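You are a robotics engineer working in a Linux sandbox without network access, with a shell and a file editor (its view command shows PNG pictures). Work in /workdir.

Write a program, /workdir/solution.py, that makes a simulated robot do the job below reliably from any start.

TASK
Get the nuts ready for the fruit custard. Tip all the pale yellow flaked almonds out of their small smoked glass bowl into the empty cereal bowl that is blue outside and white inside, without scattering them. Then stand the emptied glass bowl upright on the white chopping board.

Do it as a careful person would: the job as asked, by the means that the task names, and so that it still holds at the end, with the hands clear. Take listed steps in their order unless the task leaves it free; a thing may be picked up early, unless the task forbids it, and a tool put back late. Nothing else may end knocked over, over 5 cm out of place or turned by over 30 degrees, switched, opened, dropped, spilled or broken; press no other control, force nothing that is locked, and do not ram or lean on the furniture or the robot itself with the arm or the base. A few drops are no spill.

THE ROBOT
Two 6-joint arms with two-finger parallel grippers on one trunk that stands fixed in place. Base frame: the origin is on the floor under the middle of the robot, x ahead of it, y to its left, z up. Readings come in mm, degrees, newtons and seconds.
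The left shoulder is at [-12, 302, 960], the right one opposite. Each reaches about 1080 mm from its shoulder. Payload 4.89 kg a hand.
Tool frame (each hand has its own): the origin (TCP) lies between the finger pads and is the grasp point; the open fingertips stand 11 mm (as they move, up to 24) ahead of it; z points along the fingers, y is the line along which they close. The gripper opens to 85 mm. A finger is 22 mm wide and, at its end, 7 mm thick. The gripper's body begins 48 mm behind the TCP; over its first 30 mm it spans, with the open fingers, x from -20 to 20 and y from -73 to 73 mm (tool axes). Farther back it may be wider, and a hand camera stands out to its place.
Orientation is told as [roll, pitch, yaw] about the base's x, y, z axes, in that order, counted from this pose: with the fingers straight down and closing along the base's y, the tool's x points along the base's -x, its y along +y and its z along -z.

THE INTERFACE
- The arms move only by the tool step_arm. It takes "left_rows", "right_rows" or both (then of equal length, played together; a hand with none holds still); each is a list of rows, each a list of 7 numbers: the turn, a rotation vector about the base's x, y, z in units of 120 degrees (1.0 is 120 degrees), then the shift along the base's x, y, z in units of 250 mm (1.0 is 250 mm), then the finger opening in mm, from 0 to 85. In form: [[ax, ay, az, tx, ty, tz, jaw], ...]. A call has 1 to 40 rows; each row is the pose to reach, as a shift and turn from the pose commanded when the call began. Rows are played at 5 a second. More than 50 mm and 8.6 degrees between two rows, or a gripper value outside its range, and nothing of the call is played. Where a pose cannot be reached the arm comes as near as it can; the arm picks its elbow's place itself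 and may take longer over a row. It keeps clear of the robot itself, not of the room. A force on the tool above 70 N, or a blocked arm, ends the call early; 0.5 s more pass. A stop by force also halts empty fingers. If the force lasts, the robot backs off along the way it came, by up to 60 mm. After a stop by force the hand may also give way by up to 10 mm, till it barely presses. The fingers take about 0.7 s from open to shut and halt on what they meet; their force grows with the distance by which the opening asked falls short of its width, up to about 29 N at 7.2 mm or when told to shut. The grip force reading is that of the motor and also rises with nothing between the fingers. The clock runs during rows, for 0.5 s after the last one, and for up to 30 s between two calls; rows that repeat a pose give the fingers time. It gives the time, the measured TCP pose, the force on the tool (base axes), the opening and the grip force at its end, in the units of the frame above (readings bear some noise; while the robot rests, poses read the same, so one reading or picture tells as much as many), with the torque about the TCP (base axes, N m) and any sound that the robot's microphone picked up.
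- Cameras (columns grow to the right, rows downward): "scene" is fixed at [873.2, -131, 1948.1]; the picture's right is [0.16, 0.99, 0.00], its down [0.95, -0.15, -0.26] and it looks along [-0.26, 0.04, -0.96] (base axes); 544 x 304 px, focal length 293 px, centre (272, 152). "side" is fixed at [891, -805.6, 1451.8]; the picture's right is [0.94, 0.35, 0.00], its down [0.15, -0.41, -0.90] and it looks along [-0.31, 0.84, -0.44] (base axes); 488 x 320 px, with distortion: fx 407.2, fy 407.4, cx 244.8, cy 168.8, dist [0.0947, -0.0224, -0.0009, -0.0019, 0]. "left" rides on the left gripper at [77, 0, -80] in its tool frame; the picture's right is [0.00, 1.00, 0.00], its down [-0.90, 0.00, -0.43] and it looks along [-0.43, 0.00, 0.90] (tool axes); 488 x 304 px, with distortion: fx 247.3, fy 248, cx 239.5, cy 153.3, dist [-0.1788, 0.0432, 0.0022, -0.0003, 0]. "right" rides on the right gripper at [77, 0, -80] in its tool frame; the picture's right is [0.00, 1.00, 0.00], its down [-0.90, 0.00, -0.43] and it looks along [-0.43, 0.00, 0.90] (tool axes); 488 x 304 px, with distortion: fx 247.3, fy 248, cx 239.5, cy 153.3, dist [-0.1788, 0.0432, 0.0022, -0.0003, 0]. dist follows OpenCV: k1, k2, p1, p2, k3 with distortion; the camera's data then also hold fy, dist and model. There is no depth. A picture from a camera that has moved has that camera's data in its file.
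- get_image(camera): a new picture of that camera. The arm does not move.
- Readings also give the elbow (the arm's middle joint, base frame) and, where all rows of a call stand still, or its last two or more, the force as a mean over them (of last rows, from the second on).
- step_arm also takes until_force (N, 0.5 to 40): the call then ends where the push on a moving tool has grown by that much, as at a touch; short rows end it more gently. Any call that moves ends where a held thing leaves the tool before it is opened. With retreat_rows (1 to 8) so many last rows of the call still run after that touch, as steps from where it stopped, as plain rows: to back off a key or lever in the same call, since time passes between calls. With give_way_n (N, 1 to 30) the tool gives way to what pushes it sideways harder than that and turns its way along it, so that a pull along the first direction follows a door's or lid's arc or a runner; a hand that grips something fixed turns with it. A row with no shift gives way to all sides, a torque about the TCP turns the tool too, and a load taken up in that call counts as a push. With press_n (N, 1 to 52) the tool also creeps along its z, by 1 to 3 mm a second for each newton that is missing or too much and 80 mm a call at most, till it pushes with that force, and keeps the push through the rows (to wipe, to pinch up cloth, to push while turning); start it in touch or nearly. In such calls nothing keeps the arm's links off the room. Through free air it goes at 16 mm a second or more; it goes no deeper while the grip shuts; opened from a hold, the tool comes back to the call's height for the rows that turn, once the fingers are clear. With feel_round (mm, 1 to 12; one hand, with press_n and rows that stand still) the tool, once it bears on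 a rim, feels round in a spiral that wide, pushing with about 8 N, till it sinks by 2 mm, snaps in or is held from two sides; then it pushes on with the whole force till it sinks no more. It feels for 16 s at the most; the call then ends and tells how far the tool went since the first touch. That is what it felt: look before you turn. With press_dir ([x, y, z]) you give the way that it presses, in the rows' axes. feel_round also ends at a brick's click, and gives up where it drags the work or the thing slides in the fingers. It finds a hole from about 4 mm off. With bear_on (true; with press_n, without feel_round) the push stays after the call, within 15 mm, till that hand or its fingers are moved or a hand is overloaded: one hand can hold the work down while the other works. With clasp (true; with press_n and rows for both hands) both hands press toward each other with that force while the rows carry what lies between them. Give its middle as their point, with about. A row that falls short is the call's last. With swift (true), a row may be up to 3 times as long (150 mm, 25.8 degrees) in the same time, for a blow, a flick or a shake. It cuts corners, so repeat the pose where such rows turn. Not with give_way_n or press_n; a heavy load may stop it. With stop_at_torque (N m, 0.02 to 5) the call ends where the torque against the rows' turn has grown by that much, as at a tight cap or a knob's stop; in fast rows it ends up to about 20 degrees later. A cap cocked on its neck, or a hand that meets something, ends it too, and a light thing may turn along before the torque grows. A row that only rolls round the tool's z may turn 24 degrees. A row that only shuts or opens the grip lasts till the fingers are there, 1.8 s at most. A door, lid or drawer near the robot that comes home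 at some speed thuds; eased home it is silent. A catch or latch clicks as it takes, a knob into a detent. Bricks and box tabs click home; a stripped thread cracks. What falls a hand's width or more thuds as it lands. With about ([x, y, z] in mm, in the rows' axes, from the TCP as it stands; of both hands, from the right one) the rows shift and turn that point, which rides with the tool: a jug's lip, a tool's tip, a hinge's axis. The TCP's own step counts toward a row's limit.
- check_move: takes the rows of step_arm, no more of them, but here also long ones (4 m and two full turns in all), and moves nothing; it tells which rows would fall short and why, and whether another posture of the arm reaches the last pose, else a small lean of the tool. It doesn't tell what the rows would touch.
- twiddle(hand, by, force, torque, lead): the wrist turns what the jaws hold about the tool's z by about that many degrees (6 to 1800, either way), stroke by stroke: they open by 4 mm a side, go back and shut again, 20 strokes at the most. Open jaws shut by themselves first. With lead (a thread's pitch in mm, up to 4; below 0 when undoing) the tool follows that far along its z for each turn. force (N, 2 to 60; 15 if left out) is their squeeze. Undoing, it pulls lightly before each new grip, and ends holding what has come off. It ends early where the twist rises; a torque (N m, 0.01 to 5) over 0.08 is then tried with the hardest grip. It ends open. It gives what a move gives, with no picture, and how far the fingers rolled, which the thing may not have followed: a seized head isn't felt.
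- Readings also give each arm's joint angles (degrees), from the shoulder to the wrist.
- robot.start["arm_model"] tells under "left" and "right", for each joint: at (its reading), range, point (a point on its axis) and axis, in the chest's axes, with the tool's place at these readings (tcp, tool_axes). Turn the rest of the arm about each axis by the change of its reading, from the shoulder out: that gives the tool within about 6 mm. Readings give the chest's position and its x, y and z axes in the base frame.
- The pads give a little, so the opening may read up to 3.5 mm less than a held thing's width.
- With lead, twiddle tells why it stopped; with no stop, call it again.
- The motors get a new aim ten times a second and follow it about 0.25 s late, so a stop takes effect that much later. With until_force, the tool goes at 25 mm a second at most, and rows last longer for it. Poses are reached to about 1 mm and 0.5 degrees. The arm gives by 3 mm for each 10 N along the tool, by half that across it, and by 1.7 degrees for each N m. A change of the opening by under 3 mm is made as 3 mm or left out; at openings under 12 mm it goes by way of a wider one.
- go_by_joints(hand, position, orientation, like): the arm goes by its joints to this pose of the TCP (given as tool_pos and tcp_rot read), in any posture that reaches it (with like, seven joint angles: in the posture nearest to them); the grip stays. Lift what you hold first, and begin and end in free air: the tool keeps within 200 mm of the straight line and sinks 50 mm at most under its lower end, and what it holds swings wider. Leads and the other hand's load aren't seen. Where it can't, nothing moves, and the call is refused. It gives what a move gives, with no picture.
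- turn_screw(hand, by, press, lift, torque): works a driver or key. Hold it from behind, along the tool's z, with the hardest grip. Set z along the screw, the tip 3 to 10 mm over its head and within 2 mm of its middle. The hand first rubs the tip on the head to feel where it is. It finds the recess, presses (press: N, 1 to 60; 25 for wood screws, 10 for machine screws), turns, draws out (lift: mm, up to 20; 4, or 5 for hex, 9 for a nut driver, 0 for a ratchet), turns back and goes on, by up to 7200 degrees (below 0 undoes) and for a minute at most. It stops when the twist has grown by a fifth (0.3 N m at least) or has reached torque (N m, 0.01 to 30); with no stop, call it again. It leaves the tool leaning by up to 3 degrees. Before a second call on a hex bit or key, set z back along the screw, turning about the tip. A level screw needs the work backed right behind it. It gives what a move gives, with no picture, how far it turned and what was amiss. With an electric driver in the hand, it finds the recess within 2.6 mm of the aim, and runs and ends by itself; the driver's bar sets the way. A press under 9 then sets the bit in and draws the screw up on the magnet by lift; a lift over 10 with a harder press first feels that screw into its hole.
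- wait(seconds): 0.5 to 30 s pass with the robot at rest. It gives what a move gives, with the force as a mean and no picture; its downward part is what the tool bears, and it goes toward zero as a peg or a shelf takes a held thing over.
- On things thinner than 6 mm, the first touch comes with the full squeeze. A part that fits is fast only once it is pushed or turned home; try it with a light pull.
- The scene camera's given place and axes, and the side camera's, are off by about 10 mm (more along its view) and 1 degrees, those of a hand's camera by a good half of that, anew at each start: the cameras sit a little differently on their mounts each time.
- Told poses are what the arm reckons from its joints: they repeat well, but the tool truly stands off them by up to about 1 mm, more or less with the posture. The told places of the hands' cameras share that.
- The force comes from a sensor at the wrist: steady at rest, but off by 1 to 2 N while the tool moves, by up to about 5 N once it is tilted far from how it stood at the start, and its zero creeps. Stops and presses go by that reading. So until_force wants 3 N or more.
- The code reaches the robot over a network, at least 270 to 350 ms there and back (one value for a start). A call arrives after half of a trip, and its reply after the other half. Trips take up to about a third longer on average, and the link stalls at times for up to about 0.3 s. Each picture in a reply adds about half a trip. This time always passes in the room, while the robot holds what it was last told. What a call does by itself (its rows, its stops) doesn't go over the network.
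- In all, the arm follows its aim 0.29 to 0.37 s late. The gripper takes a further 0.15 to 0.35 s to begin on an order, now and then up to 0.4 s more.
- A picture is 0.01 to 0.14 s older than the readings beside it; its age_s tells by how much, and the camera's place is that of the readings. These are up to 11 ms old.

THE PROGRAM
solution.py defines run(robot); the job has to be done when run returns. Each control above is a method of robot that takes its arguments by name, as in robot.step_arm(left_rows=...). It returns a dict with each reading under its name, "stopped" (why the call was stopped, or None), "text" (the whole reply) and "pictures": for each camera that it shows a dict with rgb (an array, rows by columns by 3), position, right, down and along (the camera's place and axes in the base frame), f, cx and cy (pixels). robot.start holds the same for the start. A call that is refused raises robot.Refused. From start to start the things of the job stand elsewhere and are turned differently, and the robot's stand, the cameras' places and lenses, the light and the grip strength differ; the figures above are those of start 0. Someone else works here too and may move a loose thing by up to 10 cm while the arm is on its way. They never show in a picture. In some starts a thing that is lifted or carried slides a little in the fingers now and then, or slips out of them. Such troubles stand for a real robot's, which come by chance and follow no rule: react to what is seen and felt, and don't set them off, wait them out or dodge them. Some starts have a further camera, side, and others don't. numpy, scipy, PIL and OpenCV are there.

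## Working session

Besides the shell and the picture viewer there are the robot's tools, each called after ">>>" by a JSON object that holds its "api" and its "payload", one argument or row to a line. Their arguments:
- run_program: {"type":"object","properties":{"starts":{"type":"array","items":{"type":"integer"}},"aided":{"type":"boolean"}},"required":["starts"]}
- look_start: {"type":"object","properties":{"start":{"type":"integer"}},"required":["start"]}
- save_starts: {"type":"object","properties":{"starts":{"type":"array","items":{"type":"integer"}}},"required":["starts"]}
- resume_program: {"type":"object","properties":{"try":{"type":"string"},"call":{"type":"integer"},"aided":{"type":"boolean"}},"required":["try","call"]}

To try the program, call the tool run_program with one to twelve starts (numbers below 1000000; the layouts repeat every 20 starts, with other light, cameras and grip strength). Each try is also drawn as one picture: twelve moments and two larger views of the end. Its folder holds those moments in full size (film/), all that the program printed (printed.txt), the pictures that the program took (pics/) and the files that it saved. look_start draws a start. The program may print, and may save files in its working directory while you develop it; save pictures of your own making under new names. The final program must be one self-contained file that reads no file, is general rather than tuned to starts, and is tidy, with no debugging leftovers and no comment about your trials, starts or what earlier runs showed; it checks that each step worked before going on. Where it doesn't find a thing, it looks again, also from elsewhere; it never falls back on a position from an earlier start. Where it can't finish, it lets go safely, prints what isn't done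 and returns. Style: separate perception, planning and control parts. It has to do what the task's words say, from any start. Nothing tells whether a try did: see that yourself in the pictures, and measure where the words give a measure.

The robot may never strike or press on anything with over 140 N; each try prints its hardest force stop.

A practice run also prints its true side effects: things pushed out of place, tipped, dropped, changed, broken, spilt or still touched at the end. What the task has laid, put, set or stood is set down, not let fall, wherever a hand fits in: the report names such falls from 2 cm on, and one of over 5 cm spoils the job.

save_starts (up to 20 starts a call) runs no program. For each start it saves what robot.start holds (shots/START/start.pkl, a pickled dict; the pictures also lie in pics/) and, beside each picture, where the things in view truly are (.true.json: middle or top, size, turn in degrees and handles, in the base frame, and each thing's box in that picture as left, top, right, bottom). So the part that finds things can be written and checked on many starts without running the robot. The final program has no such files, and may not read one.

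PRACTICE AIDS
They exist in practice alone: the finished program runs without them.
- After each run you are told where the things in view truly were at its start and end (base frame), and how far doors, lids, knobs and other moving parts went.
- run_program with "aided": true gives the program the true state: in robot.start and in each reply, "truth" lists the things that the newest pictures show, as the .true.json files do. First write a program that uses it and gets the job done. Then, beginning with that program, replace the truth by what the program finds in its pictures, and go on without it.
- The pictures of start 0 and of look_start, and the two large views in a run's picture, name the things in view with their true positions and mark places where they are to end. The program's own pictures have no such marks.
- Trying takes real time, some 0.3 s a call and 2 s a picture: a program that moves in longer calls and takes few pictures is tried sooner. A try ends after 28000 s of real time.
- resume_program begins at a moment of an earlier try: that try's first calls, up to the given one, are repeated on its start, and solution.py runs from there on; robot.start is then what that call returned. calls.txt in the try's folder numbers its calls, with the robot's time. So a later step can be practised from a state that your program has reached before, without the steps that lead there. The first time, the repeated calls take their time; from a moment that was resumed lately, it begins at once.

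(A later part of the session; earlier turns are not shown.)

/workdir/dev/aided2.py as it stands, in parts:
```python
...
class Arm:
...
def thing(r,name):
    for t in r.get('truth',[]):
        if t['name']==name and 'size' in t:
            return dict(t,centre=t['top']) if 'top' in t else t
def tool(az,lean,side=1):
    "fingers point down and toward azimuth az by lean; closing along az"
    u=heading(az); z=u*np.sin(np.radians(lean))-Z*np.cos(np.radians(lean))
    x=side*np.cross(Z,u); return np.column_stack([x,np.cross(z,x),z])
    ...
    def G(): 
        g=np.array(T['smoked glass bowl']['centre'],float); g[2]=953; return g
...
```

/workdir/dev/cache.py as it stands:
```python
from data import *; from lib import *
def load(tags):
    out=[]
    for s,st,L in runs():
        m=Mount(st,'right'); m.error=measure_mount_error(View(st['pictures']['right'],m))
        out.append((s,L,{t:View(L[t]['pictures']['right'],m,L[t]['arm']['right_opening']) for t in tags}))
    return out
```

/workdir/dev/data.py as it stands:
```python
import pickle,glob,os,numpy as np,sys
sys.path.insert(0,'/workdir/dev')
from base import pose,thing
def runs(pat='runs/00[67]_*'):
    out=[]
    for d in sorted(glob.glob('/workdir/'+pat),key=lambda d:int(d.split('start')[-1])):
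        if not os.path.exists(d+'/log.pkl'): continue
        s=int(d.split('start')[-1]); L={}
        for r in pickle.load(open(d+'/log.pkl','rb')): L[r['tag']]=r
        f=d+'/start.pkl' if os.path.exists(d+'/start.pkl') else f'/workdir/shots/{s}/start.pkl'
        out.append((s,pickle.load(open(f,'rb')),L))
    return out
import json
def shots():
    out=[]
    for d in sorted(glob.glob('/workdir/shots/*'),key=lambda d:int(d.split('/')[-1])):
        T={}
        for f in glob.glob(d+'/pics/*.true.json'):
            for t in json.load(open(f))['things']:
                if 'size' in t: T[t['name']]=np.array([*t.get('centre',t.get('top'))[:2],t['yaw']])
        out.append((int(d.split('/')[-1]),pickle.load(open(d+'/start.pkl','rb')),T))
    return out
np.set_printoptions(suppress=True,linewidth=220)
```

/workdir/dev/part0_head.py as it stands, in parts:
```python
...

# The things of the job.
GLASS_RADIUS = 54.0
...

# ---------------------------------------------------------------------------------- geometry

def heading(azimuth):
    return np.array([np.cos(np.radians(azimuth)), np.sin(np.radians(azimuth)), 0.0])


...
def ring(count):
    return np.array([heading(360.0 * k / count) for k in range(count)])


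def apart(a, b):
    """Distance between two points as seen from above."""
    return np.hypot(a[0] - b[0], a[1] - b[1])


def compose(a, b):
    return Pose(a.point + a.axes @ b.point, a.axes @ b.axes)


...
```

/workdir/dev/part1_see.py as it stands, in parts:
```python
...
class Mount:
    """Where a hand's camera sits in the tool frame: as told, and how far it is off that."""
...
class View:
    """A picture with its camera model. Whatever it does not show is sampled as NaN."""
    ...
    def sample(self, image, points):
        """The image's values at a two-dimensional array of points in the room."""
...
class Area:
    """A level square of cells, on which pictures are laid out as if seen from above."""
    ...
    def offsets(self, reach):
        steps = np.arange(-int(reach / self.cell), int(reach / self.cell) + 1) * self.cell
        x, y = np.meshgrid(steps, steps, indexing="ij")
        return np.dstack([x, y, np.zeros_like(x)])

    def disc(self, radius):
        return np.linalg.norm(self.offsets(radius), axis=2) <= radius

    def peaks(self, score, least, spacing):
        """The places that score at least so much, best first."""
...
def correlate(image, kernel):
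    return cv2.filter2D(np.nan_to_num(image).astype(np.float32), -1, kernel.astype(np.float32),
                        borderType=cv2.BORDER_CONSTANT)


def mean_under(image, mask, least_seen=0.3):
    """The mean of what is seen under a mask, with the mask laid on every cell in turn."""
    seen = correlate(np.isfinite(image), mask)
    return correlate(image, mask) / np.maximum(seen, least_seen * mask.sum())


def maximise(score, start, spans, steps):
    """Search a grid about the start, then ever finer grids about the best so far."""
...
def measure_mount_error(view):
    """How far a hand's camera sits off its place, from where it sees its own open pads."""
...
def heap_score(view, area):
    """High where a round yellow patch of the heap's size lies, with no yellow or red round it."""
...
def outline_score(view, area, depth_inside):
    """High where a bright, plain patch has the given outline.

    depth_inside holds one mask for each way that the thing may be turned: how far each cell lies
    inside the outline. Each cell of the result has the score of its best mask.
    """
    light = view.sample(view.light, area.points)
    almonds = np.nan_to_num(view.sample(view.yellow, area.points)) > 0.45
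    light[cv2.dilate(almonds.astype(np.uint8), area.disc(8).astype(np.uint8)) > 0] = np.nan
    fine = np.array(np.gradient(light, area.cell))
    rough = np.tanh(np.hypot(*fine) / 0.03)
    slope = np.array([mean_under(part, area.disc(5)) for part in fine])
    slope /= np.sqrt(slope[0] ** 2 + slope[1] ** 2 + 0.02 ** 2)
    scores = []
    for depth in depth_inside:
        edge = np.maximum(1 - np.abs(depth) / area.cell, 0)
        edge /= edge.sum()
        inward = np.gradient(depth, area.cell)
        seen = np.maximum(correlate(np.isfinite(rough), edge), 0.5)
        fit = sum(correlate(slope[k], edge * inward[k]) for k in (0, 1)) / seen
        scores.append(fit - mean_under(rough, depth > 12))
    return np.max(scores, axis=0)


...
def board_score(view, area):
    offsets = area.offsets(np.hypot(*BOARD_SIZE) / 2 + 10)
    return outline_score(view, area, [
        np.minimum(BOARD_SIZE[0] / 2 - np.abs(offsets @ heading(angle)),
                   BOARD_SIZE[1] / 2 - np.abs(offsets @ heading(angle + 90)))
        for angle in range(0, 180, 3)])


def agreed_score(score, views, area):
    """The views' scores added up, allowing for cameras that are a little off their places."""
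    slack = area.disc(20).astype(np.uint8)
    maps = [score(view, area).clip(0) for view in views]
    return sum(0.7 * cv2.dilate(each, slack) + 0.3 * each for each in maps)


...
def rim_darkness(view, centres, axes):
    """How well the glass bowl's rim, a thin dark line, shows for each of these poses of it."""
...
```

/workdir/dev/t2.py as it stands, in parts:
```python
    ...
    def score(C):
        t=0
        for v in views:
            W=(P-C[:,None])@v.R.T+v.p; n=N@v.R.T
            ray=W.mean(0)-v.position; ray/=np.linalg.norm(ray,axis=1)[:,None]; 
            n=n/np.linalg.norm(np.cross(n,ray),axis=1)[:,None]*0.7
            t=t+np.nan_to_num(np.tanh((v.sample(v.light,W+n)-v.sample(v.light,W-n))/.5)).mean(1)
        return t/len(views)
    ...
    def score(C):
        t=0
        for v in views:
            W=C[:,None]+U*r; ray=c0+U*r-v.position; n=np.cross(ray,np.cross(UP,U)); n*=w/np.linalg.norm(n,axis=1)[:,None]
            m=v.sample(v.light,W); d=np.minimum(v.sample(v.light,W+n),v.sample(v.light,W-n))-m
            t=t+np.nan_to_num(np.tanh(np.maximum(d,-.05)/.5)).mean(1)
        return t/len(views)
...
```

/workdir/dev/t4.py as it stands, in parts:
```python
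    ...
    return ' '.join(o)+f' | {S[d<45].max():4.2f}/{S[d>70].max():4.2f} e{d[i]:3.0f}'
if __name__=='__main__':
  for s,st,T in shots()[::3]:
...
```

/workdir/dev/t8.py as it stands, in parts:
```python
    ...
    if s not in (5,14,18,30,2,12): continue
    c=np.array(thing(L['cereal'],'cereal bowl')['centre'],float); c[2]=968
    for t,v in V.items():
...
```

View /workdir/pics/a.png

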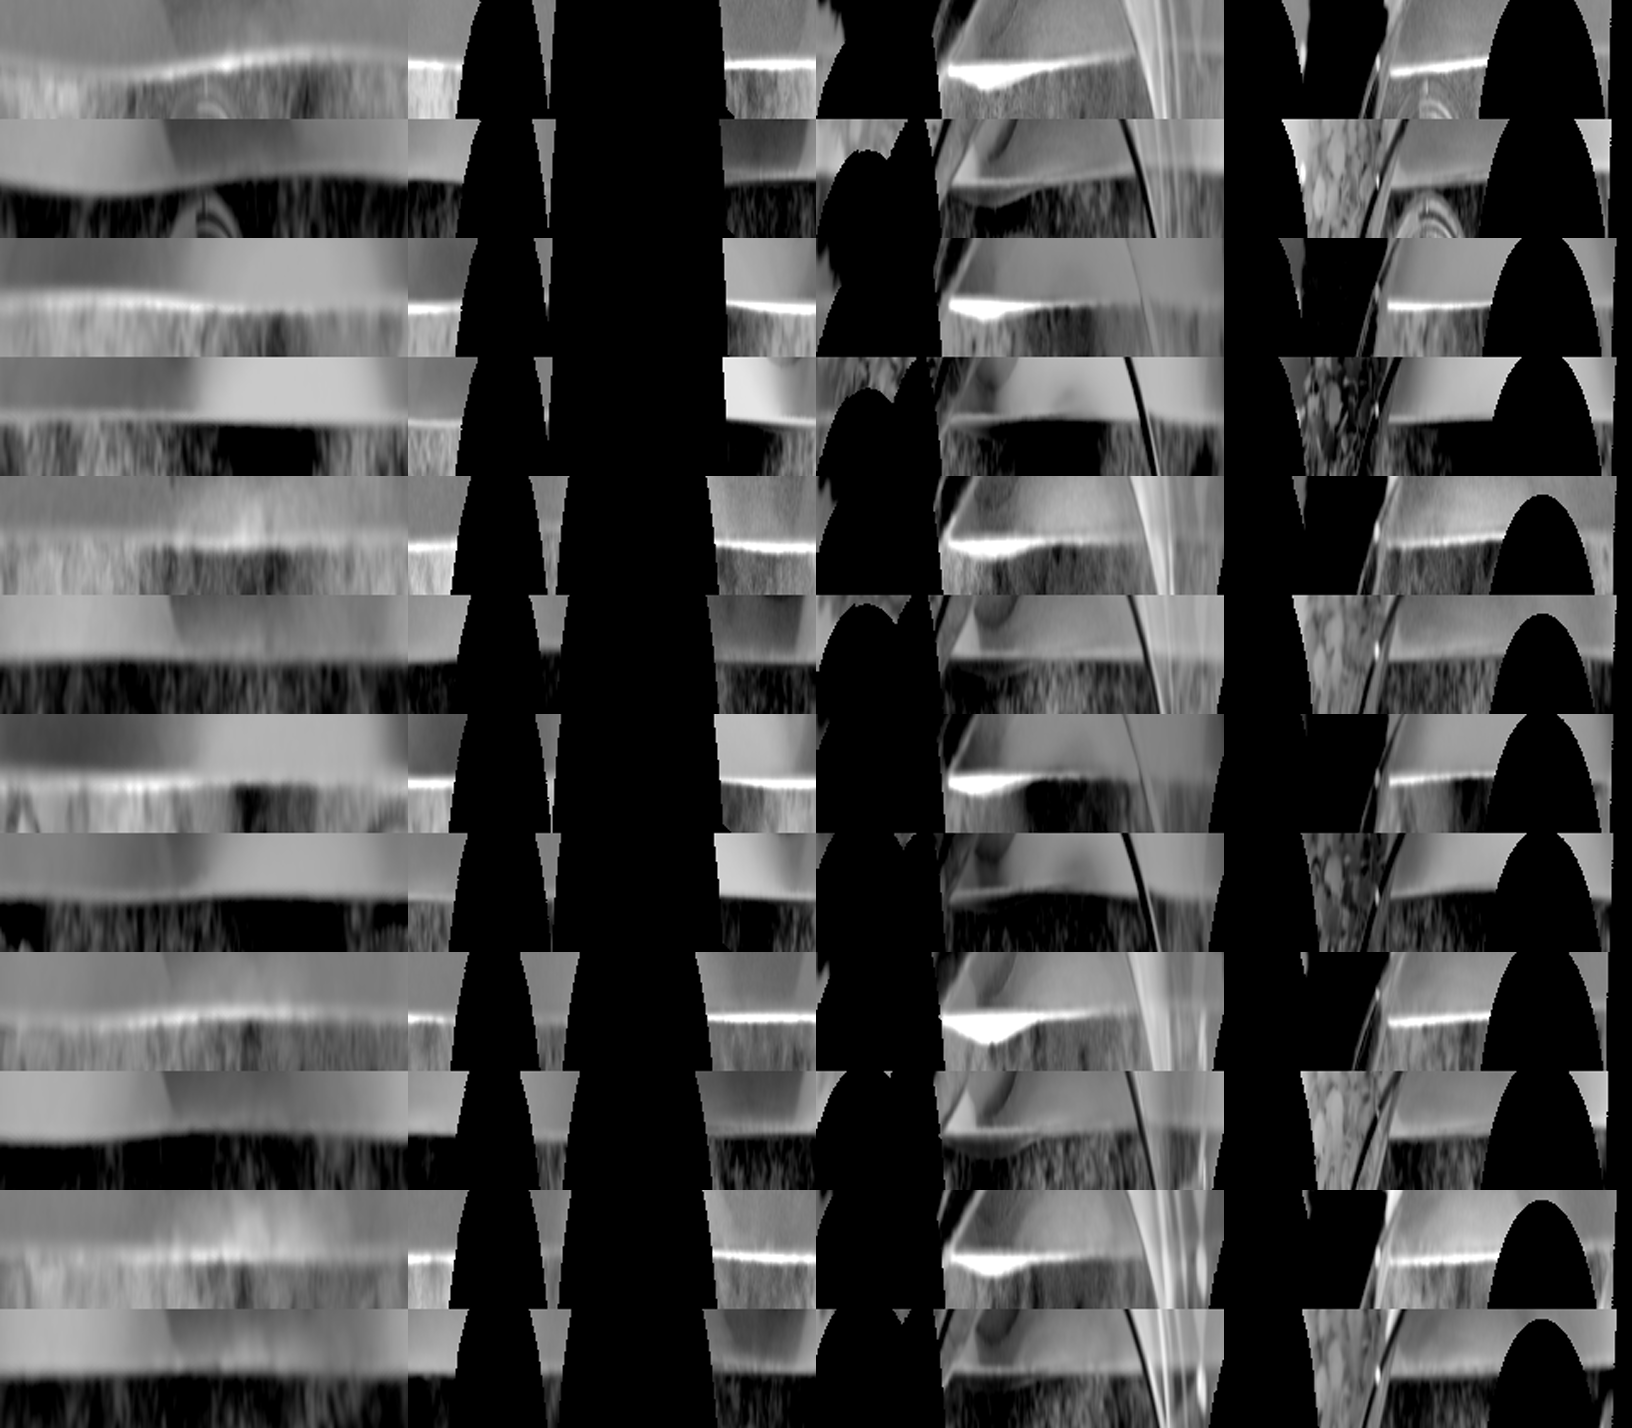

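```bash
cd /workdir && cat > dev/t7.py <<'E'
from cache import *; import time,sys
def make(R,tb,tl,pl,mode):
  def f(view, centres):
    RG=ring(60)
    def at(image,r): return view.sample(image, centres[:,None]+RG*r)
    bi=at(view.blue,R-5)
    bluer=np.maximum(at(view.blue,R-1),at(view.blue,R+.5))-bi
    inner=at(view.light,R-5)
    plain=np.exp(-((inner-at(view.light,R-10))/pl)**2-((bi-at(view.blue,R-10))/pl)**2)
    darker=inner-at(view.light,R+2)
    a,b=np.tanh(bluer/tb),np.tanh(darker/tl)
    e=np.minimum(a,b) if mode==0 else (a+b)/2 if mode==1 else (a+b)/4+np.minimum(a,b)/2
    e=np.clip(e,-0.2,1)*plain
    e[at(view.yellow,R-5)>0.45]=np.nan
    return np.nansum(e,axis=1)/np.maximum(np.isfinite(e).sum(axis=1),0.45*60)
  return f
def rep(f,v,true):
    A=Area(true+[1,1,0],120,3); P=A.points.reshape(-1,3)
    S=np.concatenate([f(v,P[k:k+2000]) for k in range(0,len(P),2000)])
    d=np.linalg.norm(P[:,:2]-true[:2],axis=1)
    i=np.where(d<30,S,-9).argmax(); e=P[i][:2]-true[:2]
    return S[d<30].max(),S[d>25].max(),np.hypot(*e)
if __name__=='__main__':
  tags=('cereal','carry','over','t40','t80'); D=load(tags)
  for par in [(74,.1,.1,.12,0),(74,.06,.1,.12,0),(74,.06,.2,.12,2),(74,.1,.2,.12,1),(74,.06,.1,.07,0)]:
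    f=make(*par); t0=time.time()
    A=np.array([[rep(f,V[t],np.array([*thing(L['cereal'],'cereal bowl')['centre'][:2],968.])) for t in tags] for s,L,V in D])
    print(par,' | '.join(f'{A[:,k,0].min():.2f} {A[:,k,0].mean():.2f}/{A[:,k,1].max():.2f} r{(A[:,k,0]/A[:,k,1]).min():.1f} e{A[:,k,2].max():.0f}' for k in range(len(tags))),round(time.time()-t0))
E
cd dev && python3 t7.py
```

```text
(74, 0.1, 0.1, 0.12, 0) 0.21 0.51/0.12 r4.0 e5 | 0.16 0.35/0.20 r1.1 e4 | 0.17 0.28/0.34 r1.2 e9 | 0.13 0.30/0.14 r1.2 e6 | 0.09 0.18/0.18 r0.7 e11 32
(74, 0.06, 0.1, 0.12, 0) 0.26 0.58/0.17 r3.1 e5 | 0.16 0.36/0.25 r0.8 e5 | 0.18 0.32/0.37 r1.2 e9 | 0.15 0.33/0.19 r1.0 e6 | 0.09 0.19/0.22 r0.6 e8 31
(74, 0.06, 0.2, 0.12, 2) 0.32 0.60/0.17 r3.4 e5 | 0.16 0.36/0.25 r0.8 e5 | 0.25 0.36/0.39 r1.2 e9 | 0.15 0.33/0.18 r1.2 e6 | 0.09 0.19/0.22 r0.6 e8 32
(74, 0.1, 0.2, 0.12, 1) 0.41 0.62/0.18 r2.9 e5 | 0.16 0.37/0.26 r0.8 e4 | 0.28 0.41/0.40 r1.2 e9 | 0.15 0.33/0.20 r1.1 e6 | 0.10 0.19/0.22 r0.6 e5 33
(74, 0.06, 0.1, 0.07, 0) 0.17 0.47/0.13 r3.4 e6 | 0.05 0.20/0.19 r0.5 e29 | 0.11 0.23/0.33 r1.1 e9 | 0.09 0.22/0.18 r1.0 e6 | 0.06 0.12/0.15 r0.6 e26 34
```

```bash
cd /workdir && cat > dev/t7.py <<'E'
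from cache import *; import time,sys
RG=ring(60)
def make(R,tb,tl,pl,deep,least):
  def f(view, centres):
    def at(image,r): return view.sample(image, centres[:,None]+RG*r)
    bi=at(view.blue,R-5)
    bluer=np.maximum(at(view.blue,R-1),at(view.blue,R+.5))-bi
    inner=at(view.light,R-5)
    plain=np.exp(-((inner-at(view.light,R-10))/pl)**2-((bi-at(view.blue,R-deep))/pl)**2)
    darker=inner-at(view.light,R+2)
    e=np.minimum(np.tanh(bluer/tb),np.tanh(darker/tl))
    e=np.clip(e,-0.2,1)*plain
    e[at(view.yellow,R-5)>0.45]=np.nan
    return np.nansum(e,axis=1)/np.maximum(np.isfinite(e).sum(axis=1),least*60)
  return f
def rep(f,v,true):
    A=Area(true+[1,1,0],120,3); P=A.points.reshape(-1,3)
    S=np.concatenate([f(v,P[k:k+2000]) for k in range(0,len(P),2000)]).reshape(A.points.shape[:2])
    fits=[maximise(lambda c:f(v,c),p,(3,3,4),(1.5,1.5,2)) for p in itertools.islice(A.peaks(S,-1,20),5)]
    T=[(q,apart(p,true),p[2]-968) for p,q in fits if apart(p,true)<15] or [(0,0,0)]
    F=[q for p,q in fits if apart(p,true)>=15]
    return max(T)[0],max(F),max(T)[1],max(T)[2]
if __name__=='__main__':
  tags=('cereal','carry','over','t40','t80'); D=load(tags)
  for par in [(74,.1,.1,.12,10,.45),(74,.15,.1,.2,10,.45),(74,.15,.1,.2,10,.8),(74,.2,.2,.2,10,.8),(74,.15,.2,.3,20,.8)]:
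    f=make(*par); t0=time.time()
    A=np.array([[rep(f,V[t],np.array([*thing(L['cereal'],'cereal bowl')['centre'][:2],968.])) for t in tags] for s,L,V in D])
    print(par,' | '.join(f'{A[:,k,0].min():.2f} {A[:,k,0].mean():.2f}/{A[:,k,1].max():.2f} r{(A[:,k,0]/A[:,k,1]).min():.1f} e{A[:,k,2].max():.0f} z{A[:,k,3].mean():.0f}' for k in range(len(tags))),round(time.time()-t0))
E
cd dev && python3 t7.py
```

```text
(74, 0.1, 0.1, 0.12, 10, 0.45) 0.34 0.60/0.13 r4.1 e6 z-4 | 0.24 0.44/0.26 r1.1 e6 z-2 | 0.23 0.35/0.37 r1.3 e5 z-1 | 0.22 0.38/0.17 r1.5 e6 z-3 | 0.14 0.21/0.23 r0.9 e6 z-2 42
(74, 0.15, 0.1, 0.2, 10, 0.45) 0.36 0.59/0.11 r5.2 e5 z-3 | 0.38 0.58/0.23 r2.4 e5 z-1 | 0.27 0.39/0.35 r1.4 e5 z-0 | 0.30 0.43/0.18 r2.3 e5 z-3 | 0.17 0.25/0.19 r1.2 e6 z-2 43
(74, 0.15, 0.1, 0.2, 10, 0.8) 0.36 0.59/0.11 r5.2 e5 z-3 | 0.21 0.33/0.13 r2.4 e5 z-1 | 0.22 0.34/0.20 r2.2 e3 z-1 | 0.17 0.24/0.10 r2.2 e5 z-3 | 0.10 0.14/0.10 r1.2 e6 z-2 40
(74, 0.2, 0.2, 0.2, 10, 0.8) 0.30 0.52/0.07 r6.3 e5 z-2 | 0.20 0.31/0.10 r2.9 e5 z-1 | 0.20 0.30/0.18 r2.2 e3 z-1 | 0.15 0.22/0.09 r2.3 e5 z-2 | 0.09 0.13/0.09 r1.3 e5 z-2 41
(74, 0.15, 0.2, 0.3, 20, 0.8) 0.37 0.61/0.11 r5.3 e5 z-2 | 0.23 0.36/0.12 r2.4 e5 z-1 | 0.22 0.33/0.20 r2.4 e3 z-1 | 0.19 0.26/0.14 r1.7 e5 z-2 | 0.09 0.14/0.10 r1.4 e9 z-3 41
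```

```bash
cd /workdir && cat > dev/t9.py <<'E'
from cache import *; import time,sys
def best_circles(score,guess,reach,upward,step):
    A=Area(guess,reach,step)
    S=np.array([score(row) for row in A.points])
    return [maximise(score,p,(4,4,upward),(2,2,3)) for p in itertools.islice(A.peaks(S,-1,15),6)]
def inside(radius_height): return np.array([ring(48)*r+UP*h for r,h in radius_height])
GL=inside([(r,-50+ (r/52)**3.5*50) for r in np.arange(3,46,3)])
HEAP=inside([(r,-33) for r in (5,10,15,20,25)])
def cover(v,P):
    y=v.sample(v.yellow,P); return (y>0.45).sum()/max(np.isfinite(y).sum(),1)
if __name__=='__main__':
  tags=('cereal','top','far','near','end'); D=load(tags+('t80','t124','down','lifted'))
  from base import tool
  R0=tool(15,17,-1); hold0=Pose(R0.T@(heading(15)*52+UP*5),R0.T)
  EE=[]
  for s,L,V in D:
    o=[]; t0=time.time(); E=[]
    for t in tags:
        g=np.array(thing(L[t if t!='cereal' else 'top'],'smoked glass bowl')['centre'],float); g[2]=965 if t=='end' else 953
        v=V[t]; F=best_circles(lambda c: rim_darkness(v,c,np.eye(3)),g+[1,1,4],120,12,2.5)
        T=[(q,*(p-g),cover(v,p+HEAP)) for p,q in F if apart(p,g)<10] or [(0,0,0,0,0)]
        Fa=[(q,cover(v,p+HEAP)) for p,q in F if apart(p,g)>=10]
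        o.append('%.2f %3.0f%3.0f%3.0f c%.2f'%max(T)+'/%.2f c%.1f'%max(Fa)); E.append(max(T)[1:4])
    EE.append(E)
    o.append(' '.join('%.3f'%cover(V[t],(lambda G:G.point+GL@G.axes.T)(compose(V[t].tool,hold0))) for t in ('lifted','t80','t124','down')))
    print(f'{s:2d}',' |'.join(o),round(time.time()-t0,1))
  print(np.mean(EE,0).round(1),np.std(EE,0).round(1))
E
cd dev && python3 t9.py
```

```text
 1 0.00   0  0  0 c0.00/0.01 c0.0 |0.31  -2 -2 -2 c1.00/0.08 c0.0 |0.38   0 -1  0 c1.00/0.09 c0.0 |0.43  -0 -1 -0 c0.99/0.09 c0.0 |0.50   1 -1  1 c0.00/0.06 c0.0 |0.661 0.520 0.000 0.000 2.0
 2 0.02  -9  1  5 c0.79/0.00 c0.0 |0.34  -2  2 -1 c1.00/0.06 c0.0 |0.41  -2  0 -3 c1.00/0.11 c0.0 |0.45  -1  1 -3 c1.00/0.10 c0.0 |0.56  -1  1 -3 c0.00/0.06 c0.0 |0.715 0.476 0.000 0.000 2.1
 3 0.00   0  0  0 c0.00/0.04 c0.6 |0.43  -0 -1 -2 c0.78/0.12 c0.0 |0.51   1  0 -2 c0.63/0.14 c0.0 |0.52   0 -0 -2 c0.70/0.14 c0.0 |0.54   2  0 -2 c0.00/0.09 c0.0 |0.466 0.472 0.000 0.000 2.1
 4 0.00   0  0  0 c0.00/0.01 c0.0 |0.31  -1 -2 -2 c1.00/0.06 c0.0 |0.38  -0  0 -1 c0.99/0.08 c0.0 |0.41  -1 -0 -2 c0.98/0.10 c0.0 |0.45   0  1 -2 c0.00/0.05 c0.0 |0.701 0.639 0.000 0.000 2.1
 5 0.06  -6 -4  2 c0.78/0.03 c0.0 |0.41  -1 -0 -1 c0.90/0.08 c0.0 |0.52   0  0 -1 c0.79/0.12 c0.0 |0.51   0  0 -2 c0.80/0.12 c0.0 |0.53   0  1 -1 c0.00/0.09 c0.0 |0.554 0.416 0.000 0.000 2.3
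 6 0.00   0  0  0 c0.00/0.01 c0.0 |0.28  -1 -2 -0 c0.97/0.05 c0.0 |0.37  -1 -1 -2 c0.96/0.09 c0.0 |0.42  -1 -1 -2 c0.94/0.11 c0.0 |0.46  -1  0 -2 c0.00/0.05 c0.0 |0.598 0.665 0.000 0.000 2.0
 7 0.00   0  0  0 c0.00/0.05 c0.9 |0.33  -0 -0 -1 c0.95/0.08 c0.0 |0.42   0  1 -2 c0.88/0.11 c0.0 |0.48  -0  0 -3 c0.84/0.12 c0.0 |0.50   1  1 -2 c0.00/0.08 c0.0 |0.551 0.572 0.000 0.000 2.0
 8 0.07  -4  2 -2 c0.83/0.01 c0.0 |0.39  -2 -0 -2 c0.99/0.07 c0.0 |0.49   0  0 -1 c0.89/0.10 c0.0 |0.48  -0  0 -1 c0.86/0.11 c0.0 |0.52   0  1 -2 c0.00/0.07 c0.0 |0.531 0.633 0.000 0.000 2.1
 9 0.00   0  0  0 c0.00/0.00 c0.0 |0.22  -1 -1 -1 c1.00/0.04 c0.0 |0.32  -2 -2 -2 c1.00/0.08 c0.0 |0.39  -1 -2 -2 c1.00/0.10 c0.0 |0.43   0 -0 -4 c0.00/0.06 c0.0 |0.798 0.695 0.000 0.000 2.0
11 0.00   0  0  0 c0.00/0.01 c0.0 |0.35   0 -1 -2 c0.91/0.10 c0.0 |0.45  -0  0 -2 c0.78/0.10 c0.0 |0.47  -0  0 -3 c0.75/0.11 c0.0 |0.49   0  0 -2 c0.00/0.06 c0.0 |0.530 0.539 0.000 0.002 1.9
12 0.00   0  0  0 c0.00/0.01 c0.0 |0.26  -2  0 -2 c0.99/0.05 c0.0 |0.32  -1  0 -2 c1.00/0.07 c0.0 |0.40  -1  0 -2 c0.99/0.09 c0.0 |0.42  -1  1 -3 c0.00/0.06 c0.0 |0.671 0.652 0.000 0.000 1.9
13 0.00   0  0  0 c0.00/0.00 c0.0 |0.28  -2 -1 -2 c1.00/0.06 c0.0 |0.36  -1 -1 -2 c1.00/0.09 c0.0 |0.43  -1 -0 -3 c1.00/0.11 c0.0 |0.47   0  0 -4 c0.00/0.04 c0.0 |0.715 0.610 0.000 0.000 1.9
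14 0.00   0  0  0 c0.00/0.02 c0.0 |0.36  -0  1 -0 c0.99/0.07 c0.0 |0.41  -0  2 -1 c0.89/0.09 c0.0 |0.45  -0  2 -1 c0.92/0.11 c0.0 |0.53   0  1 -0 c0.00/0.05 c0.0 |0.557 0.456 0.000 0.000 1.8
15 0.07  -4  0 -2 c0.91/0.01 c0.0 |0.39  -1 -1 -1 c1.00/0.09 c0.0 |0.40   0  0 -1 c1.00/0.10 c0.0 |0.41   0  0 -0 c1.00/0.10 c0.0 |0.55   1  0 -0 c0.00/0.08 c0.0 |0.754 0.653 0.000 0.000 1.9
16 0.00   0  0  0 c0.00/0.01 c0.0 |0.33  -2  1 -2 c0.97/0.06 c0.0 |0.39  -1 -3 -4 c0.95/0.09 c0.0 |0.46  -1 -3 -4 c0.92/0.12 c0.0 |0.54  -0 -2 -5 c0.00/0.05 c0.0 |0.580 0.725 0.000 0.000 2.1
17 0.05  -7  2  1 c0.75/0.02 c0.0 |0.39  -2 -0 -2 c0.95/0.08 c0.0 |0.45  -0 -0 -1 c0.95/0.10 c0.0 |0.44  -0  0 -1 c0.90/0.15 c0.9 |0.56   0  0 -2 c0.00/0.08 c0.0 |0.645 0.580 0.000 0.000 2.0
18 0.01  -8 -1  7 c0.77/0.01 c0.0 |0.33  -0  0 -2 c1.00/0.07 c0.0 |0.38  -1  0 -3 c0.99/0.09 c0.0 |0.41  -1  0 -3 c1.00/0.11 c0.0 |0.48   0  1 -4 c0.00/0.07 c0.0 |0.643 0.545 0.000 0.000 2.0
19 0.10  -2  0  2 c0.74/0.02 c0.0 |0.38  -1  1 -2 c0.97/0.09 c0.0 |0.44  -1 -1 -4 c0.95/0.10 c0.0 |0.45  -1 -1 -4 c0.92/0.11 c0.0 |0.54  -1  0 -4 c0.00/0.06 c0.0 |0.643 0.532 0.000 0.000 2.0
20 0.00   0  0  0 c0.00/0.08 c0.8 |0.42  -0 -3 -2 c1.00/0.09 c0.0 |0.46   0 -2 -0 c1.00/0.09 c0.0 |0.46   0 -2 -2 c0.99/0.12 c0.0 |0.51   2 -0 -2 c0.00/0.08 c0.0 |0.573 0.542 0.000 0.000 2.0
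21 0.00   0  0  0 c0.00/0.00 c0.0 |0.34  -2 -2 -2 c0.97/0.04 c0.0 |0.40   1 -2 -1 c0.91/0.09 c0.0 |0.42   0 -2 -1 c0.97/0.10 c0.0 |0.53   2 -2 -0 c0.00/0.05 c0.0 |0.623 0.667 0.000 0.000 2.1
22 0.00   0  0  0 c0.00/0.02 c1.0 |0.32  -1 -2 -3 c1.00/0.07 c0.0 |0.41   1 -1 -2 c0.99/0.10 c0.0 |0.46   0 -1 -2 c1.00/0.14 c0.0 |0.53   2 -0 -2 c0.00/0.06 c0.0 |0.714 0.615 0.000 0.000 2.1
23 0.03  -5 -4  1 c0.86/0.02 c0.0 |0.39  -2  0 -1 c0.97/0.08 c0.0 |0.46  -1 -0 -2 c0.93/0.10 c0.0 |0.47  -1 -0 -2 c0.94/0.11 c0.0 |0.54  -0 -1 -3 c0.00/0.08 c0.0 |0.597 0.552 0.000 0.000 2.0
30 0.00   0  0  0 c0.00/0.00 c0.0 |0.25  -1 -1 -2 c1.00/0.05 c0.0 |0.34  -1 -1 -3 c1.00/0.09 c0.0 |0.38  -1 -1 -4 c0.94/0.10 c0.0 |0.45  -0 -0 -3 c0.00/0.04 c0.0 |0.691 0.550 0.000 0.000 2.1
[[-1.9 -0.2  0.6]
 [-1.1 -0.7 -1.7]
 [-0.4 -0.5 -1.8]
 [-0.5 -0.4 -2.1]
 [ 0.4  0.1 -2.3]] [[2.9 1.3 1.8]
 [0.6 1.2 0.6]
 [0.8 1.1 1. ]
 [0.5 1.  0.9]
 [0.9 1.  1.3]]
```

```bash
cd /workdir && cp dev/part0_head.py dev/old_part0.py && cp dev/part1_see.py dev/old_part1.py && python3 - <<'E'
s=open('dev/part0_head.py').read()
a=s.index('# The things of the job.'); b=s.index('# ---------------------------------------------------------------------------------- geometry')
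s=s[:a]+'''# The things of the job. The glass bowl is measured at the dark line that shows along its rim.
GLASS_RADIUS = 54.0
GLASS_HEIGHT = 51.0
GLASS_WALL_LEAN = 17.0            # of the wall below the rim, from the vertical
HEAP_HEIGHT = 22.0
CEREAL_RADIUS = 74.0
CEREAL_HEIGHT = 68.0
BOARD_SIZE = (300.0, 200.0)
BOARD_HEIGHT = 12.0
USUAL_WORKTOP = 900.0             # only seeds the search: the height is then measured
WORKSPACE_MIDDLE, WORKSPACE_REACH = (650.0, 0.0), 600.0

# The hand, in its tool frame.
FULL_OPENING = 85.0
FINGER_WIDTH = 22.0
PAD_LENGTH = 37.5
TIP_OPEN, TIP_SHUT = 11.0, 24.0

ALMOND_YELLOW = 0.45              # least value of View.yellow on an almond

UP = np.array([0.0, 0.0, 1.0])
LEFT = np.array([0.0, 1.0, 0.0])
FINGERS_DOWN = np.diag([-1.0, 1.0, -1.0])

Pose = namedtuple("Pose", "point axes")


class Trouble(Exception):
    """The job cannot go on."""


class Setback(Trouble):
    """A step has failed, but the hand is empty and can fetch the glass bowl again."""


'''+s[b:]
s=s.replace('''def compose(a, b):''','''def at_height(point, height):
    return np.array([point[0], point[1], height], float)


def compose(a, b):''')
open('dev/part0_head.py','w').write(s)

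s=open('dev/part1_see.py').read()
a=s.index('def agreed_score(')
s=s[:a]+'''def likely_places(score, views, height):
    """The best places for a thing by all views, allowing for cameras that are a little off."""
    area = Area(at_height(WORKSPACE_MIDDLE, height), WORKSPACE_REACH, 5)
    slack = area.disc(20).astype(np.uint8)
    maps = [score(view, area).clip(0) for view in views]
    agreed = sum(0.7 * cv2.dilate(each, slack) + 0.3 * each for each in maps)
    return itertools.islice(area.peaks(agreed, 0.15, 100), 3)


def find_heap(view, guess):
    area = Area(guess, 200, 3)
    return next(area.peaks(heap_score(view, area), 0.15, 50), None)


def find_board(view, guess):
    area = Area(guess, 320, 4)
    return next(area.peaks(board_score(view, area), 0.45, 50), None)


def circle_fits(score, guess, upward):
    """The few best places of a level circle near the guess, each with its score."""
    area = Area(guess, 120, 2.5)
    coarse = np.array([score(row) for row in area.points])
    return [maximise(score, place, (4, 4, upward), (2, 2, 3))
            for place in itertools.islice(area.peaks(coarse, -1, 15), 5)]


def cereal_rim_score(view, centres):
    """How well a thin blue rim round a plain, lighter inside shows at each of these places."""
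    def at(image, beyond):
        return view.sample(image, centres[:, None] + outward * (CEREAL_RADIUS + beyond))

    outward = ring(60)
    blue, light = at(view.blue, -5), at(view.light, -5)
    bluer = np.maximum(at(view.blue, -1), at(view.blue, 0.5)) - blue
    darker = light - at(view.light, 2)
    uneven = np.hypot(light - at(view.light, -10), blue - at(view.blue, -10))
    rim = np.tanh(np.minimum(bluer, darker) / 0.2).clip(-0.2) * np.exp(-(uneven / 0.2) ** 2)
    rim[at(view.yellow, -5) > ALMOND_YELLOW] = np.nan
    return np.nansum(rim, axis=1) / np.maximum(np.isfinite(rim).sum(axis=1), 0.6 * len(outward))


def find_cereal_bowl(view, guess):
    """The middle of the cereal bowl's rim near the guess, or None."""
    fits = circle_fits(lambda centres: cereal_rim_score(view, centres), guess, 3)
    centre, quality = max(fits, key=lambda fit: fit[1])
    return at_height(centre, guess[2]) if quality > 0.15 else None


def glass_rim_score(view, centres, axes):
    """How well the glass bowl's rim, a thin dark line, shows at each of these places."""
    outward = ring(90) @ axes.T
    points = centres[:, None] + GLASS_RADIUS * outward
    aside = np.cross(points - view.camera.point, np.cross(axes[:, 2], outward))
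    aside *= 2.2 / np.linalg.norm(aside, axis=2, keepdims=True)
    beside = np.minimum(view.sample(view.light, points + aside),
                        view.sample(view.light, points - aside))
    darker = np.maximum(beside - view.sample(view.light, points), -0.05)
    return np.nan_to_num(np.tanh(darker / 0.5)).mean(axis=1)


def almond_share(view, points):
    """The share of these points that look like almonds, among those that are in view."""
    yellow = view.sample(view.yellow, points)
    return (yellow > ALMOND_YELLOW).sum() / max(np.isfinite(yellow).sum(), 1)


def almonds_in_glass(view, glass):
    """How much of the glass bowl's inner face is covered with almonds."""
    face = np.array([ring(48) * radius + UP * (GLASS_HEIGHT - 3) * ((radius / 52) ** 3.5 - 1)
                     for radius in range(6, 48, 3)])
    return almond_share(view, glass.point + face @ glass.axes.T)


def almonds_in_cereal_bowl(view, rim):
    """How much of the cereal bowl's bottom is covered with almonds."""
    bottom = rim - UP * (CEREAL_HEIGHT - 15)
    return almond_share(view, bottom + np.array([ring(24) * radius for radius in (8, 16, 24)]))


def find_glass_bowl(view, guess):
    """The middle of an upright glass bowl's rim near the guess, or None. A filled one wins."""
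    fits = circle_fits(lambda centres: glass_rim_score(view, centres, np.eye(3)), guess, 12)
    return max((centre for centre, quality in fits if quality > 0.18), default=None,
               key=lambda centre: almonds_in_glass(view, Pose(centre, np.eye(3))))


def measure_slide(view, glass):
    """How far along the fingers the held bowl is from this pose, or None if it does not show."""
    slide, quality = maximise(
        lambda slides: glass_rim_score(view, glass.point + slides * view.tool.axes[:, 2], glass.axes),
        [10], [20], [1])
    return slide[0] if quality > 0.1 else None


'''
s=s.replace("> 0.45\n    light[cv2","> ALMOND_YELLOW\n    light[cv2")
s=s.replace("for angle in range(0, 180, 3)])","for angle in range(0, 180, 4)])")
open('dev/part1_see.py','w').write(s)
E
cat > dev/t10.py <<'E'
from data import *; from lib import *; import time
def views(st):
    V={}
    for c,p in st['pictures'].items():
        if c in('left','right'):
            m=Mount(st,c); e=measure_mount_error(View(p,m))
            if e is None: print('nocal',c)
            else: m.error=e
            V[c]=View(p,m)
        else: V[c]=View(p)
    return V
for s,st,T in shots():
    t=time.time(); V=views(st); o=[]
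    for sub in (list(V),['scene','left','right']):
      for sc,h,n in ((heap_score,922,'smoked glass bowl'),(cereal_score,968,'cereal bowl'),(board_score,912,'chopping board')):
        P=list(likely_places(sc,[V[c] for c in sub],h)); d=[apart(p,T[n]) for p in P]
        k=int(np.argmin(d)); o.append(f'#{k} e{d[k]:3.0f}')
      o.append('|')
    print(s,*o,round(time.time()-t,1),st['left_opening'],st['right_opening'],flush=True)
E
cd dev && timeout 570 python3 t10.py
```

```text
0 #0 e  5 #0 e  3 #0 e  2 | #0 e  5 #0 e  3 #0 e  2 | 8.7 85.2 85.2
1 #0 e  7 #0 e  6 #0 e  2 | #0 e  8 #0 e  6 #0 e  2 | 9.3 85.2 85.2
2 #0 e  4 #0 e  4 #0 e  4 | #0 e  4 #0 e  4 #0 e  4 | 10.9 85.2 85.2
3 #0 e  7 #2 e  2 #0 e  7 | #0 e 12 #1 e  2 #0 e  7 | 8.5 85.3 85.3
4 #0 e  4 #0 e  9 #0 e  9 | #0 e 20 #0 e 14 #0 e  9 | 8.6 85.1 85.1
5 #0 e 16 #0 e  3 #0 e  8 | #0 e 16 #0 e  3 #0 e  4 | 10.2 85.1 85.1
6 #0 e  2 #0 e  6 #0 e  5 | #0 e  2 #0 e  2 #0 e  0 | 10.9 85.2 85.2
7 #0 e 15 #0 e  4 #0 e  5 | #0 e 14 #0 e  1 #0 e  7 | 9.3 85.1 85.1
8 #0 e  4 #0 e  5 #0 e  2 | #0 e 22 #0 e  5 #0 e  7 | 9.9 85.2 85.2
9 #0 e 14 #0 e  6 #0 e  5 | #0 e  9 #0 e  6 #0 e  9 | 10.0 85.2 85.2
10 #0 e 18 #0 e  7 #0 e 13 | #0 e 19 #0 e  6 #0 e  9 | 9.9 85.1 85.1
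11 #0 e  1 #0 e  1 #0 e  3 | #0 e  6 #0 e  1 #0 e  7 | 8.9 85.2 85.2
12 #0 e  4 #0 e  3 #0 e  4 | #0 e  4 #0 e  3 #0 e  4 | 8.9 85.2 85.2
13 #0 e 16 #0 e  4 #0 e  5 | #0 e 20 #0 e  9 #0 e  5 | 9.0 85.3 85.3
14 #0 e  7 #0 e  8 #0 e  5 | #0 e  9 #0 e  8 #0 e  5 | 8.5 85.1 85.1
15 #0 e  6 #0 e  5 #0 e  2 | #0 e  6 #0 e  5 #0 e  2 | 9.5 85.2 85.2
16 #0 e  9 #0 e  1 #0 e  5 | #0 e 14 #0 e  1 #0 e  7 | 9.8 85.3 85.3
17 #0 e  7 #0 e  2 #0 e  0 | #0 e  7 #0 e  2 #0 e  5 | 10.4 85.1 85.1
18 #0 e  6 #0 e  5 #0 e  4 | #0 e  6 #0 e  3 #0 e  4 | 9.6 85.3 85.3
19 #0 e 20 #0 e  5 #0 e  4 | #0 e 14 #0 e  2 #0 e  1 | 10.4 85.2 85.2
100 #0 e 14 #0 e  3 #0 e  8 | #0 e 19 #0 e  3 #0 e  8 | 9.2 85.1 85.1
101 #0 e  2 #0 e  2 #0 e  2 | #0 e  2 #0 e  2 #0 e  2 | 9.5 85.2 85.2
102 #0 e  9 #0 e  3 #0 e  1 | #0 e 11 #0 e  3 #0 e  7 | 9.6 85.1 85.1
103 #0 e  3 #0 e  2 #0 e  5 | #0 e  3 #0 e  2 #0 e  0 | 9.7 85.3 85.3
104 #0 e 11 #0 e  3 #0 e  6 | #0 e  6 #0 e  3 #0 e  6 | 8.6 85.2 85.2
105 #0 e  9 #0 e  9 #0 e  4 | #0 e  5 #0 e  9 #0 e  4 | 9.4 85.3 85.3
106 #0 e  4 #0 e  3 #0 e  5 | #0 e  4 #0 e  3 #0 e  5 | 9.3 85.3 85.3
107 #0 e  6 #0 e  4 #0 e  5 | #0 e  6 #0 e  4 #0 e  5 | 8.9 85.3 85.3
108 #0 e 15 #0 e  6 #0 e 10 | #0 e 15 #0 e  6 #0 e 10 | 9.0 85.1 85.1
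109 #0 e 11 #0 e  5 #0 e  6 | #0 e 13 #0 e  5 #0 e  6 | 10.2 85.1 85.1
110 #0 e  6 #0 e  4 #0 e  3 | #0 e  9 #0 e  4 #0 e  4 | 8.8 85.3 85.3
111 #0 e  9 #0 e  4 #0 e  3 | #0 e  9 #0 e  6 #0 e  4 | 8.5 85.3 85.3
112 #0 e  4 #0 e  3 #0 e  4 | #0 e  4 #0 e  8 #0 e  4 | 10.2 85.3 85.3
113 #0 e  4 #0 e  3 #0 e 13 | #0 e  4 #0 e  3 #0 e  2 | 9.6 85.3 85.3
114 #0 e 13 #0 e  5 #0 e  5 | #0 e 13 #0 e  5 #0 e  5 | 10.2 85.1 85.1
115 #0 e 10 #0 e  5 #0 e  7 | #0 e  6 #0 e  1 #0 e  2 | 9.2 85.2 85.2
116 #0 e 13 #0 e  1 #0 e  7 | #0 e 13 #0 e  1 #0 e  7 | 9.1 85.2 85.2
117 #0 e  7 #0 e  3 #0 e  5 | #0 e  9 #0 e  2 #0 e  5 | 9.0 85.1 85.1
118 #0 e  4 #0 e  2 #0 e  8 | #0 e  6 #0 e  2 #0 e  8 | 8.1 85.2 85.2
119 #0 e  1 #0 e  3 #0 e  4 | #0 e  4 #0 e  3 #0 e  4 | 9.7 85.1 85.1
120 #0 e  9 #0 e  3 #0 e  2 | #0 e  9 #0 e  3 #0 e  2 | 10.8 85.2 85.2
121 #0 e  6 #0 e  2 #0 e  5 | #0 e 15 #0 e  7 #0 e  5 | 9.2 85.2 85.2
122 #0 e  6 #0 e  4 #0 e  6 | #0 e  6 #0 e  4 #0 e  6 | 9.3 85.3 85.3
123 #0 e  8 #0 e  8 #0 e  5 | #0 e  8 #0 e  3 #0 e  5 | 10.0 85.2 85.2
124 #0 e  9 #0 e  8 #0 e  4 | #0 e  9 #0 e  8 #0 e  2 | 8.5 85.2 85.2
125 #0 e  8 #0 e  3 #0 e  8 | #0 e 11 #0 e  3 #0 e  4 | 9.1 85.2 85.2
126 #0 e  4 #0 e  5 #0 e  5 | #0 e  7 #0 e  5 #0 e  0 | 10.7 85.1 85.1
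127 #0 e 14 #0 e  6 #0 e 10 | #0 e  9 #0 e  6 #0 e 10 | 11.4 85.0 85.0
128 #0 e 13 #0 e  5 #0 e  8 | #0 e 13 #0 e  8 #0 e  9 | 11.4 85.3 85.3
129 #0 e  9 #0 e  6 #0 e  5 | #0 e 10 #0 e  5 #0 e  5 | 10.8 85.2 85.2
130 #0 e  9 #0 e  4 #0 e  9 | #0 e 13 #0 e  7 #0 e 13 | 9.6 85.3 85.3
131 #0 e 11 #0 e  1 #0 e  3 | #0 e  4 #0 e  1 #0 e  3 | 9.4 85.2 85.2
132 #0 e  4 #0 e  5 #0 e  4 | #0 e  4 #0 e  5 #0 e  4 | 9.9 85.2 85.2
133 #0 e  7 #0 e  8 #0 e 11 | #0 e 11 #0 e  4 #0 e  2 | 10.9 85.3 85.3
134 #0 e  8 #0 e  5 #0 e  5 | #0 e 11 #0 e  8 #0 e  5 | 11.1 85.1 85.1
135 #0 e  9 #0 e  1 #0 e  2 | #0 e  9 #0 e  1 #0 e  2 | 9.4 85.3 85.3
136 #0 e 15 #0 e  1 #0 e  5 | #0 e 15 #0 e 19 #0 e  5 | 9.2 85.3 85.3
137 #0 e 11 #0 e  7 #0 e  5 | #0 e 16 #0 e  7 #0 e  5 | 8.3 85.2 85.2
138 #0 e 11 #0 e  3 #0 e  3 | #0 e  1 #0 e  2 #0 e  3 | 8.7 85.2 85.2
```

```bash
cd /workdir && cat > dev/t11.py <<'E'
from data import *; from lib import *; import time
def views(st):
    V={}
    for c,p in st['pictures'].items():
        if c in('left','right'):
            m=Mount(st,c); m.error=measure_mount_error(View(p,m)); V[c]=View(p,m)
        else: V[c]=View(p)
    return V
def make(thr,pw,w,floor,sm):
  def outline_score(view, area, depth_inside):
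    light = view.sample(view.light, area.points)
    almonds = np.nan_to_num(view.sample(view.yellow, area.points)) > ALMOND_YELLOW
    light[cv2.dilate(almonds.astype(np.uint8), area.disc(8).astype(np.uint8)) > 0] = np.nan
    fine = np.array(np.gradient(light, area.cell))
    rough = np.tanh((np.hypot(*fine) / thr)**pw)
    slope = np.array([mean_under(part, area.disc(sm)) for part in fine])
    slope /= np.sqrt(slope[0] ** 2 + slope[1] ** 2 + 0.02 ** 2)
    scores = []
    for depth in depth_inside:
        edge = np.maximum(1 - np.abs(depth) / area.cell, 0)
        edge /= edge.sum()
        inward = np.gradient(depth, area.cell)
        seen = np.maximum(correlate(np.isfinite(rough), edge), floor)
        fit = sum(correlate(slope[k], edge * inward[k]) for k in (0, 1)) / seen
        scores.append(fit - w*mean_under(rough, depth > 12))
    return np.max(scores, axis=0)
  def cereal_score(view, area):
    radius = np.linalg.norm(area.offsets(CEREAL_RADIUS + 10), axis=2)
    return outline_score(view, area, [CEREAL_RADIUS - radius])
  return cereal_score
PARS=[(.03,1,1,.5,5),(.03,1,.5,.5,5),(.04,2,1,.5,5),(.04,2,.6,.5,5),(.04,2,.6,.8,5),(.04,2,.6,.8,1),(.04,2,.3,.8,5)]
R=[];SS=[]
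area = Area(at_height(WORKSPACE_MIDDLE, 968), WORKSPACE_REACH, 5); slack = area.disc(20).astype(np.uint8)
for s,st,T in shots():
    V=views(st); d=np.linalg.norm(area.points[...,:2]-T['cereal bowl'][:2],axis=2); r=[]
    for p in PARS:
        f=make(*p); maps=[f(V[c],area).clip(0) for c in ('scene','left','right')]
        A=sum(0.7 * cv2.dilate(each, slack) + 0.3 * each for each in maps)
        r.append((A[d<40].max(),A[d>90].max()))
    R.append(r);SS.append(s)
R=np.array(R)
for k,p in enumerate(PARS):
    q=R[:,k,0]/R[:,k,1]; i=np.argsort(q)[:5]; print(p,[(SS[j],round(q[j],2)) for j in i],np.median(q).round(2),R[:,k,0].min().round(2))
E
cd dev && timeout 570 python3 t11.py
```

```text
(0.03, 1, 1, 0.5, 5) [(3, np.float64(0.93)), (114, np.float64(1.26)), (2, np.float64(1.35)), (0, np.float64(1.81)), (132, np.float64(1.83))] 2.94 0.67
(0.03, 1, 0.5, 0.5, 5) [(2, np.float64(1.36)), (3, np.float64(1.4)), (114, np.float64(1.7)), (130, np.float64(1.8)), (0, np.float64(2.08))] 2.82 1.12
(0.04, 2, 1, 0.5, 5) [(2, np.float64(1.33)), (3, np.float64(1.35)), (114, np.float64(1.8)), (130, np.float64(1.87)), (132, np.float64(2.15))] 2.82 1.14
(0.04, 2, 0.6, 0.5, 5) [(2, np.float64(1.36)), (3, np.float64(1.54)), (130, np.float64(1.74)), (114, np.float64(1.91)), (0, np.float64(2.22))] 2.68 1.33
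(0.04, 2, 0.6, 0.8, 5) [(114, np.float64(1.49)), (3, np.float64(1.53)), (130, np.float64(1.76)), (2, np.float64(1.82)), (0, np.float64(2.11))] 2.83 1.32
(0.04, 2, 0.6, 0.8, 1) [(114, np.float64(1.59)), (130, np.float64(1.91)), (3, np.float64(1.93)), (2, np.float64(1.97)), (5, np.float64(2.26))] 3.02 1.33
(0.04, 2, 0.3, 0.8, 5) [(114, np.float64(1.59)), (3, np.float64(1.67)), (130, np.float64(1.68)), (2, np.float64(1.72)), (5, np.float64(2.08))] 2.72 1.46
```

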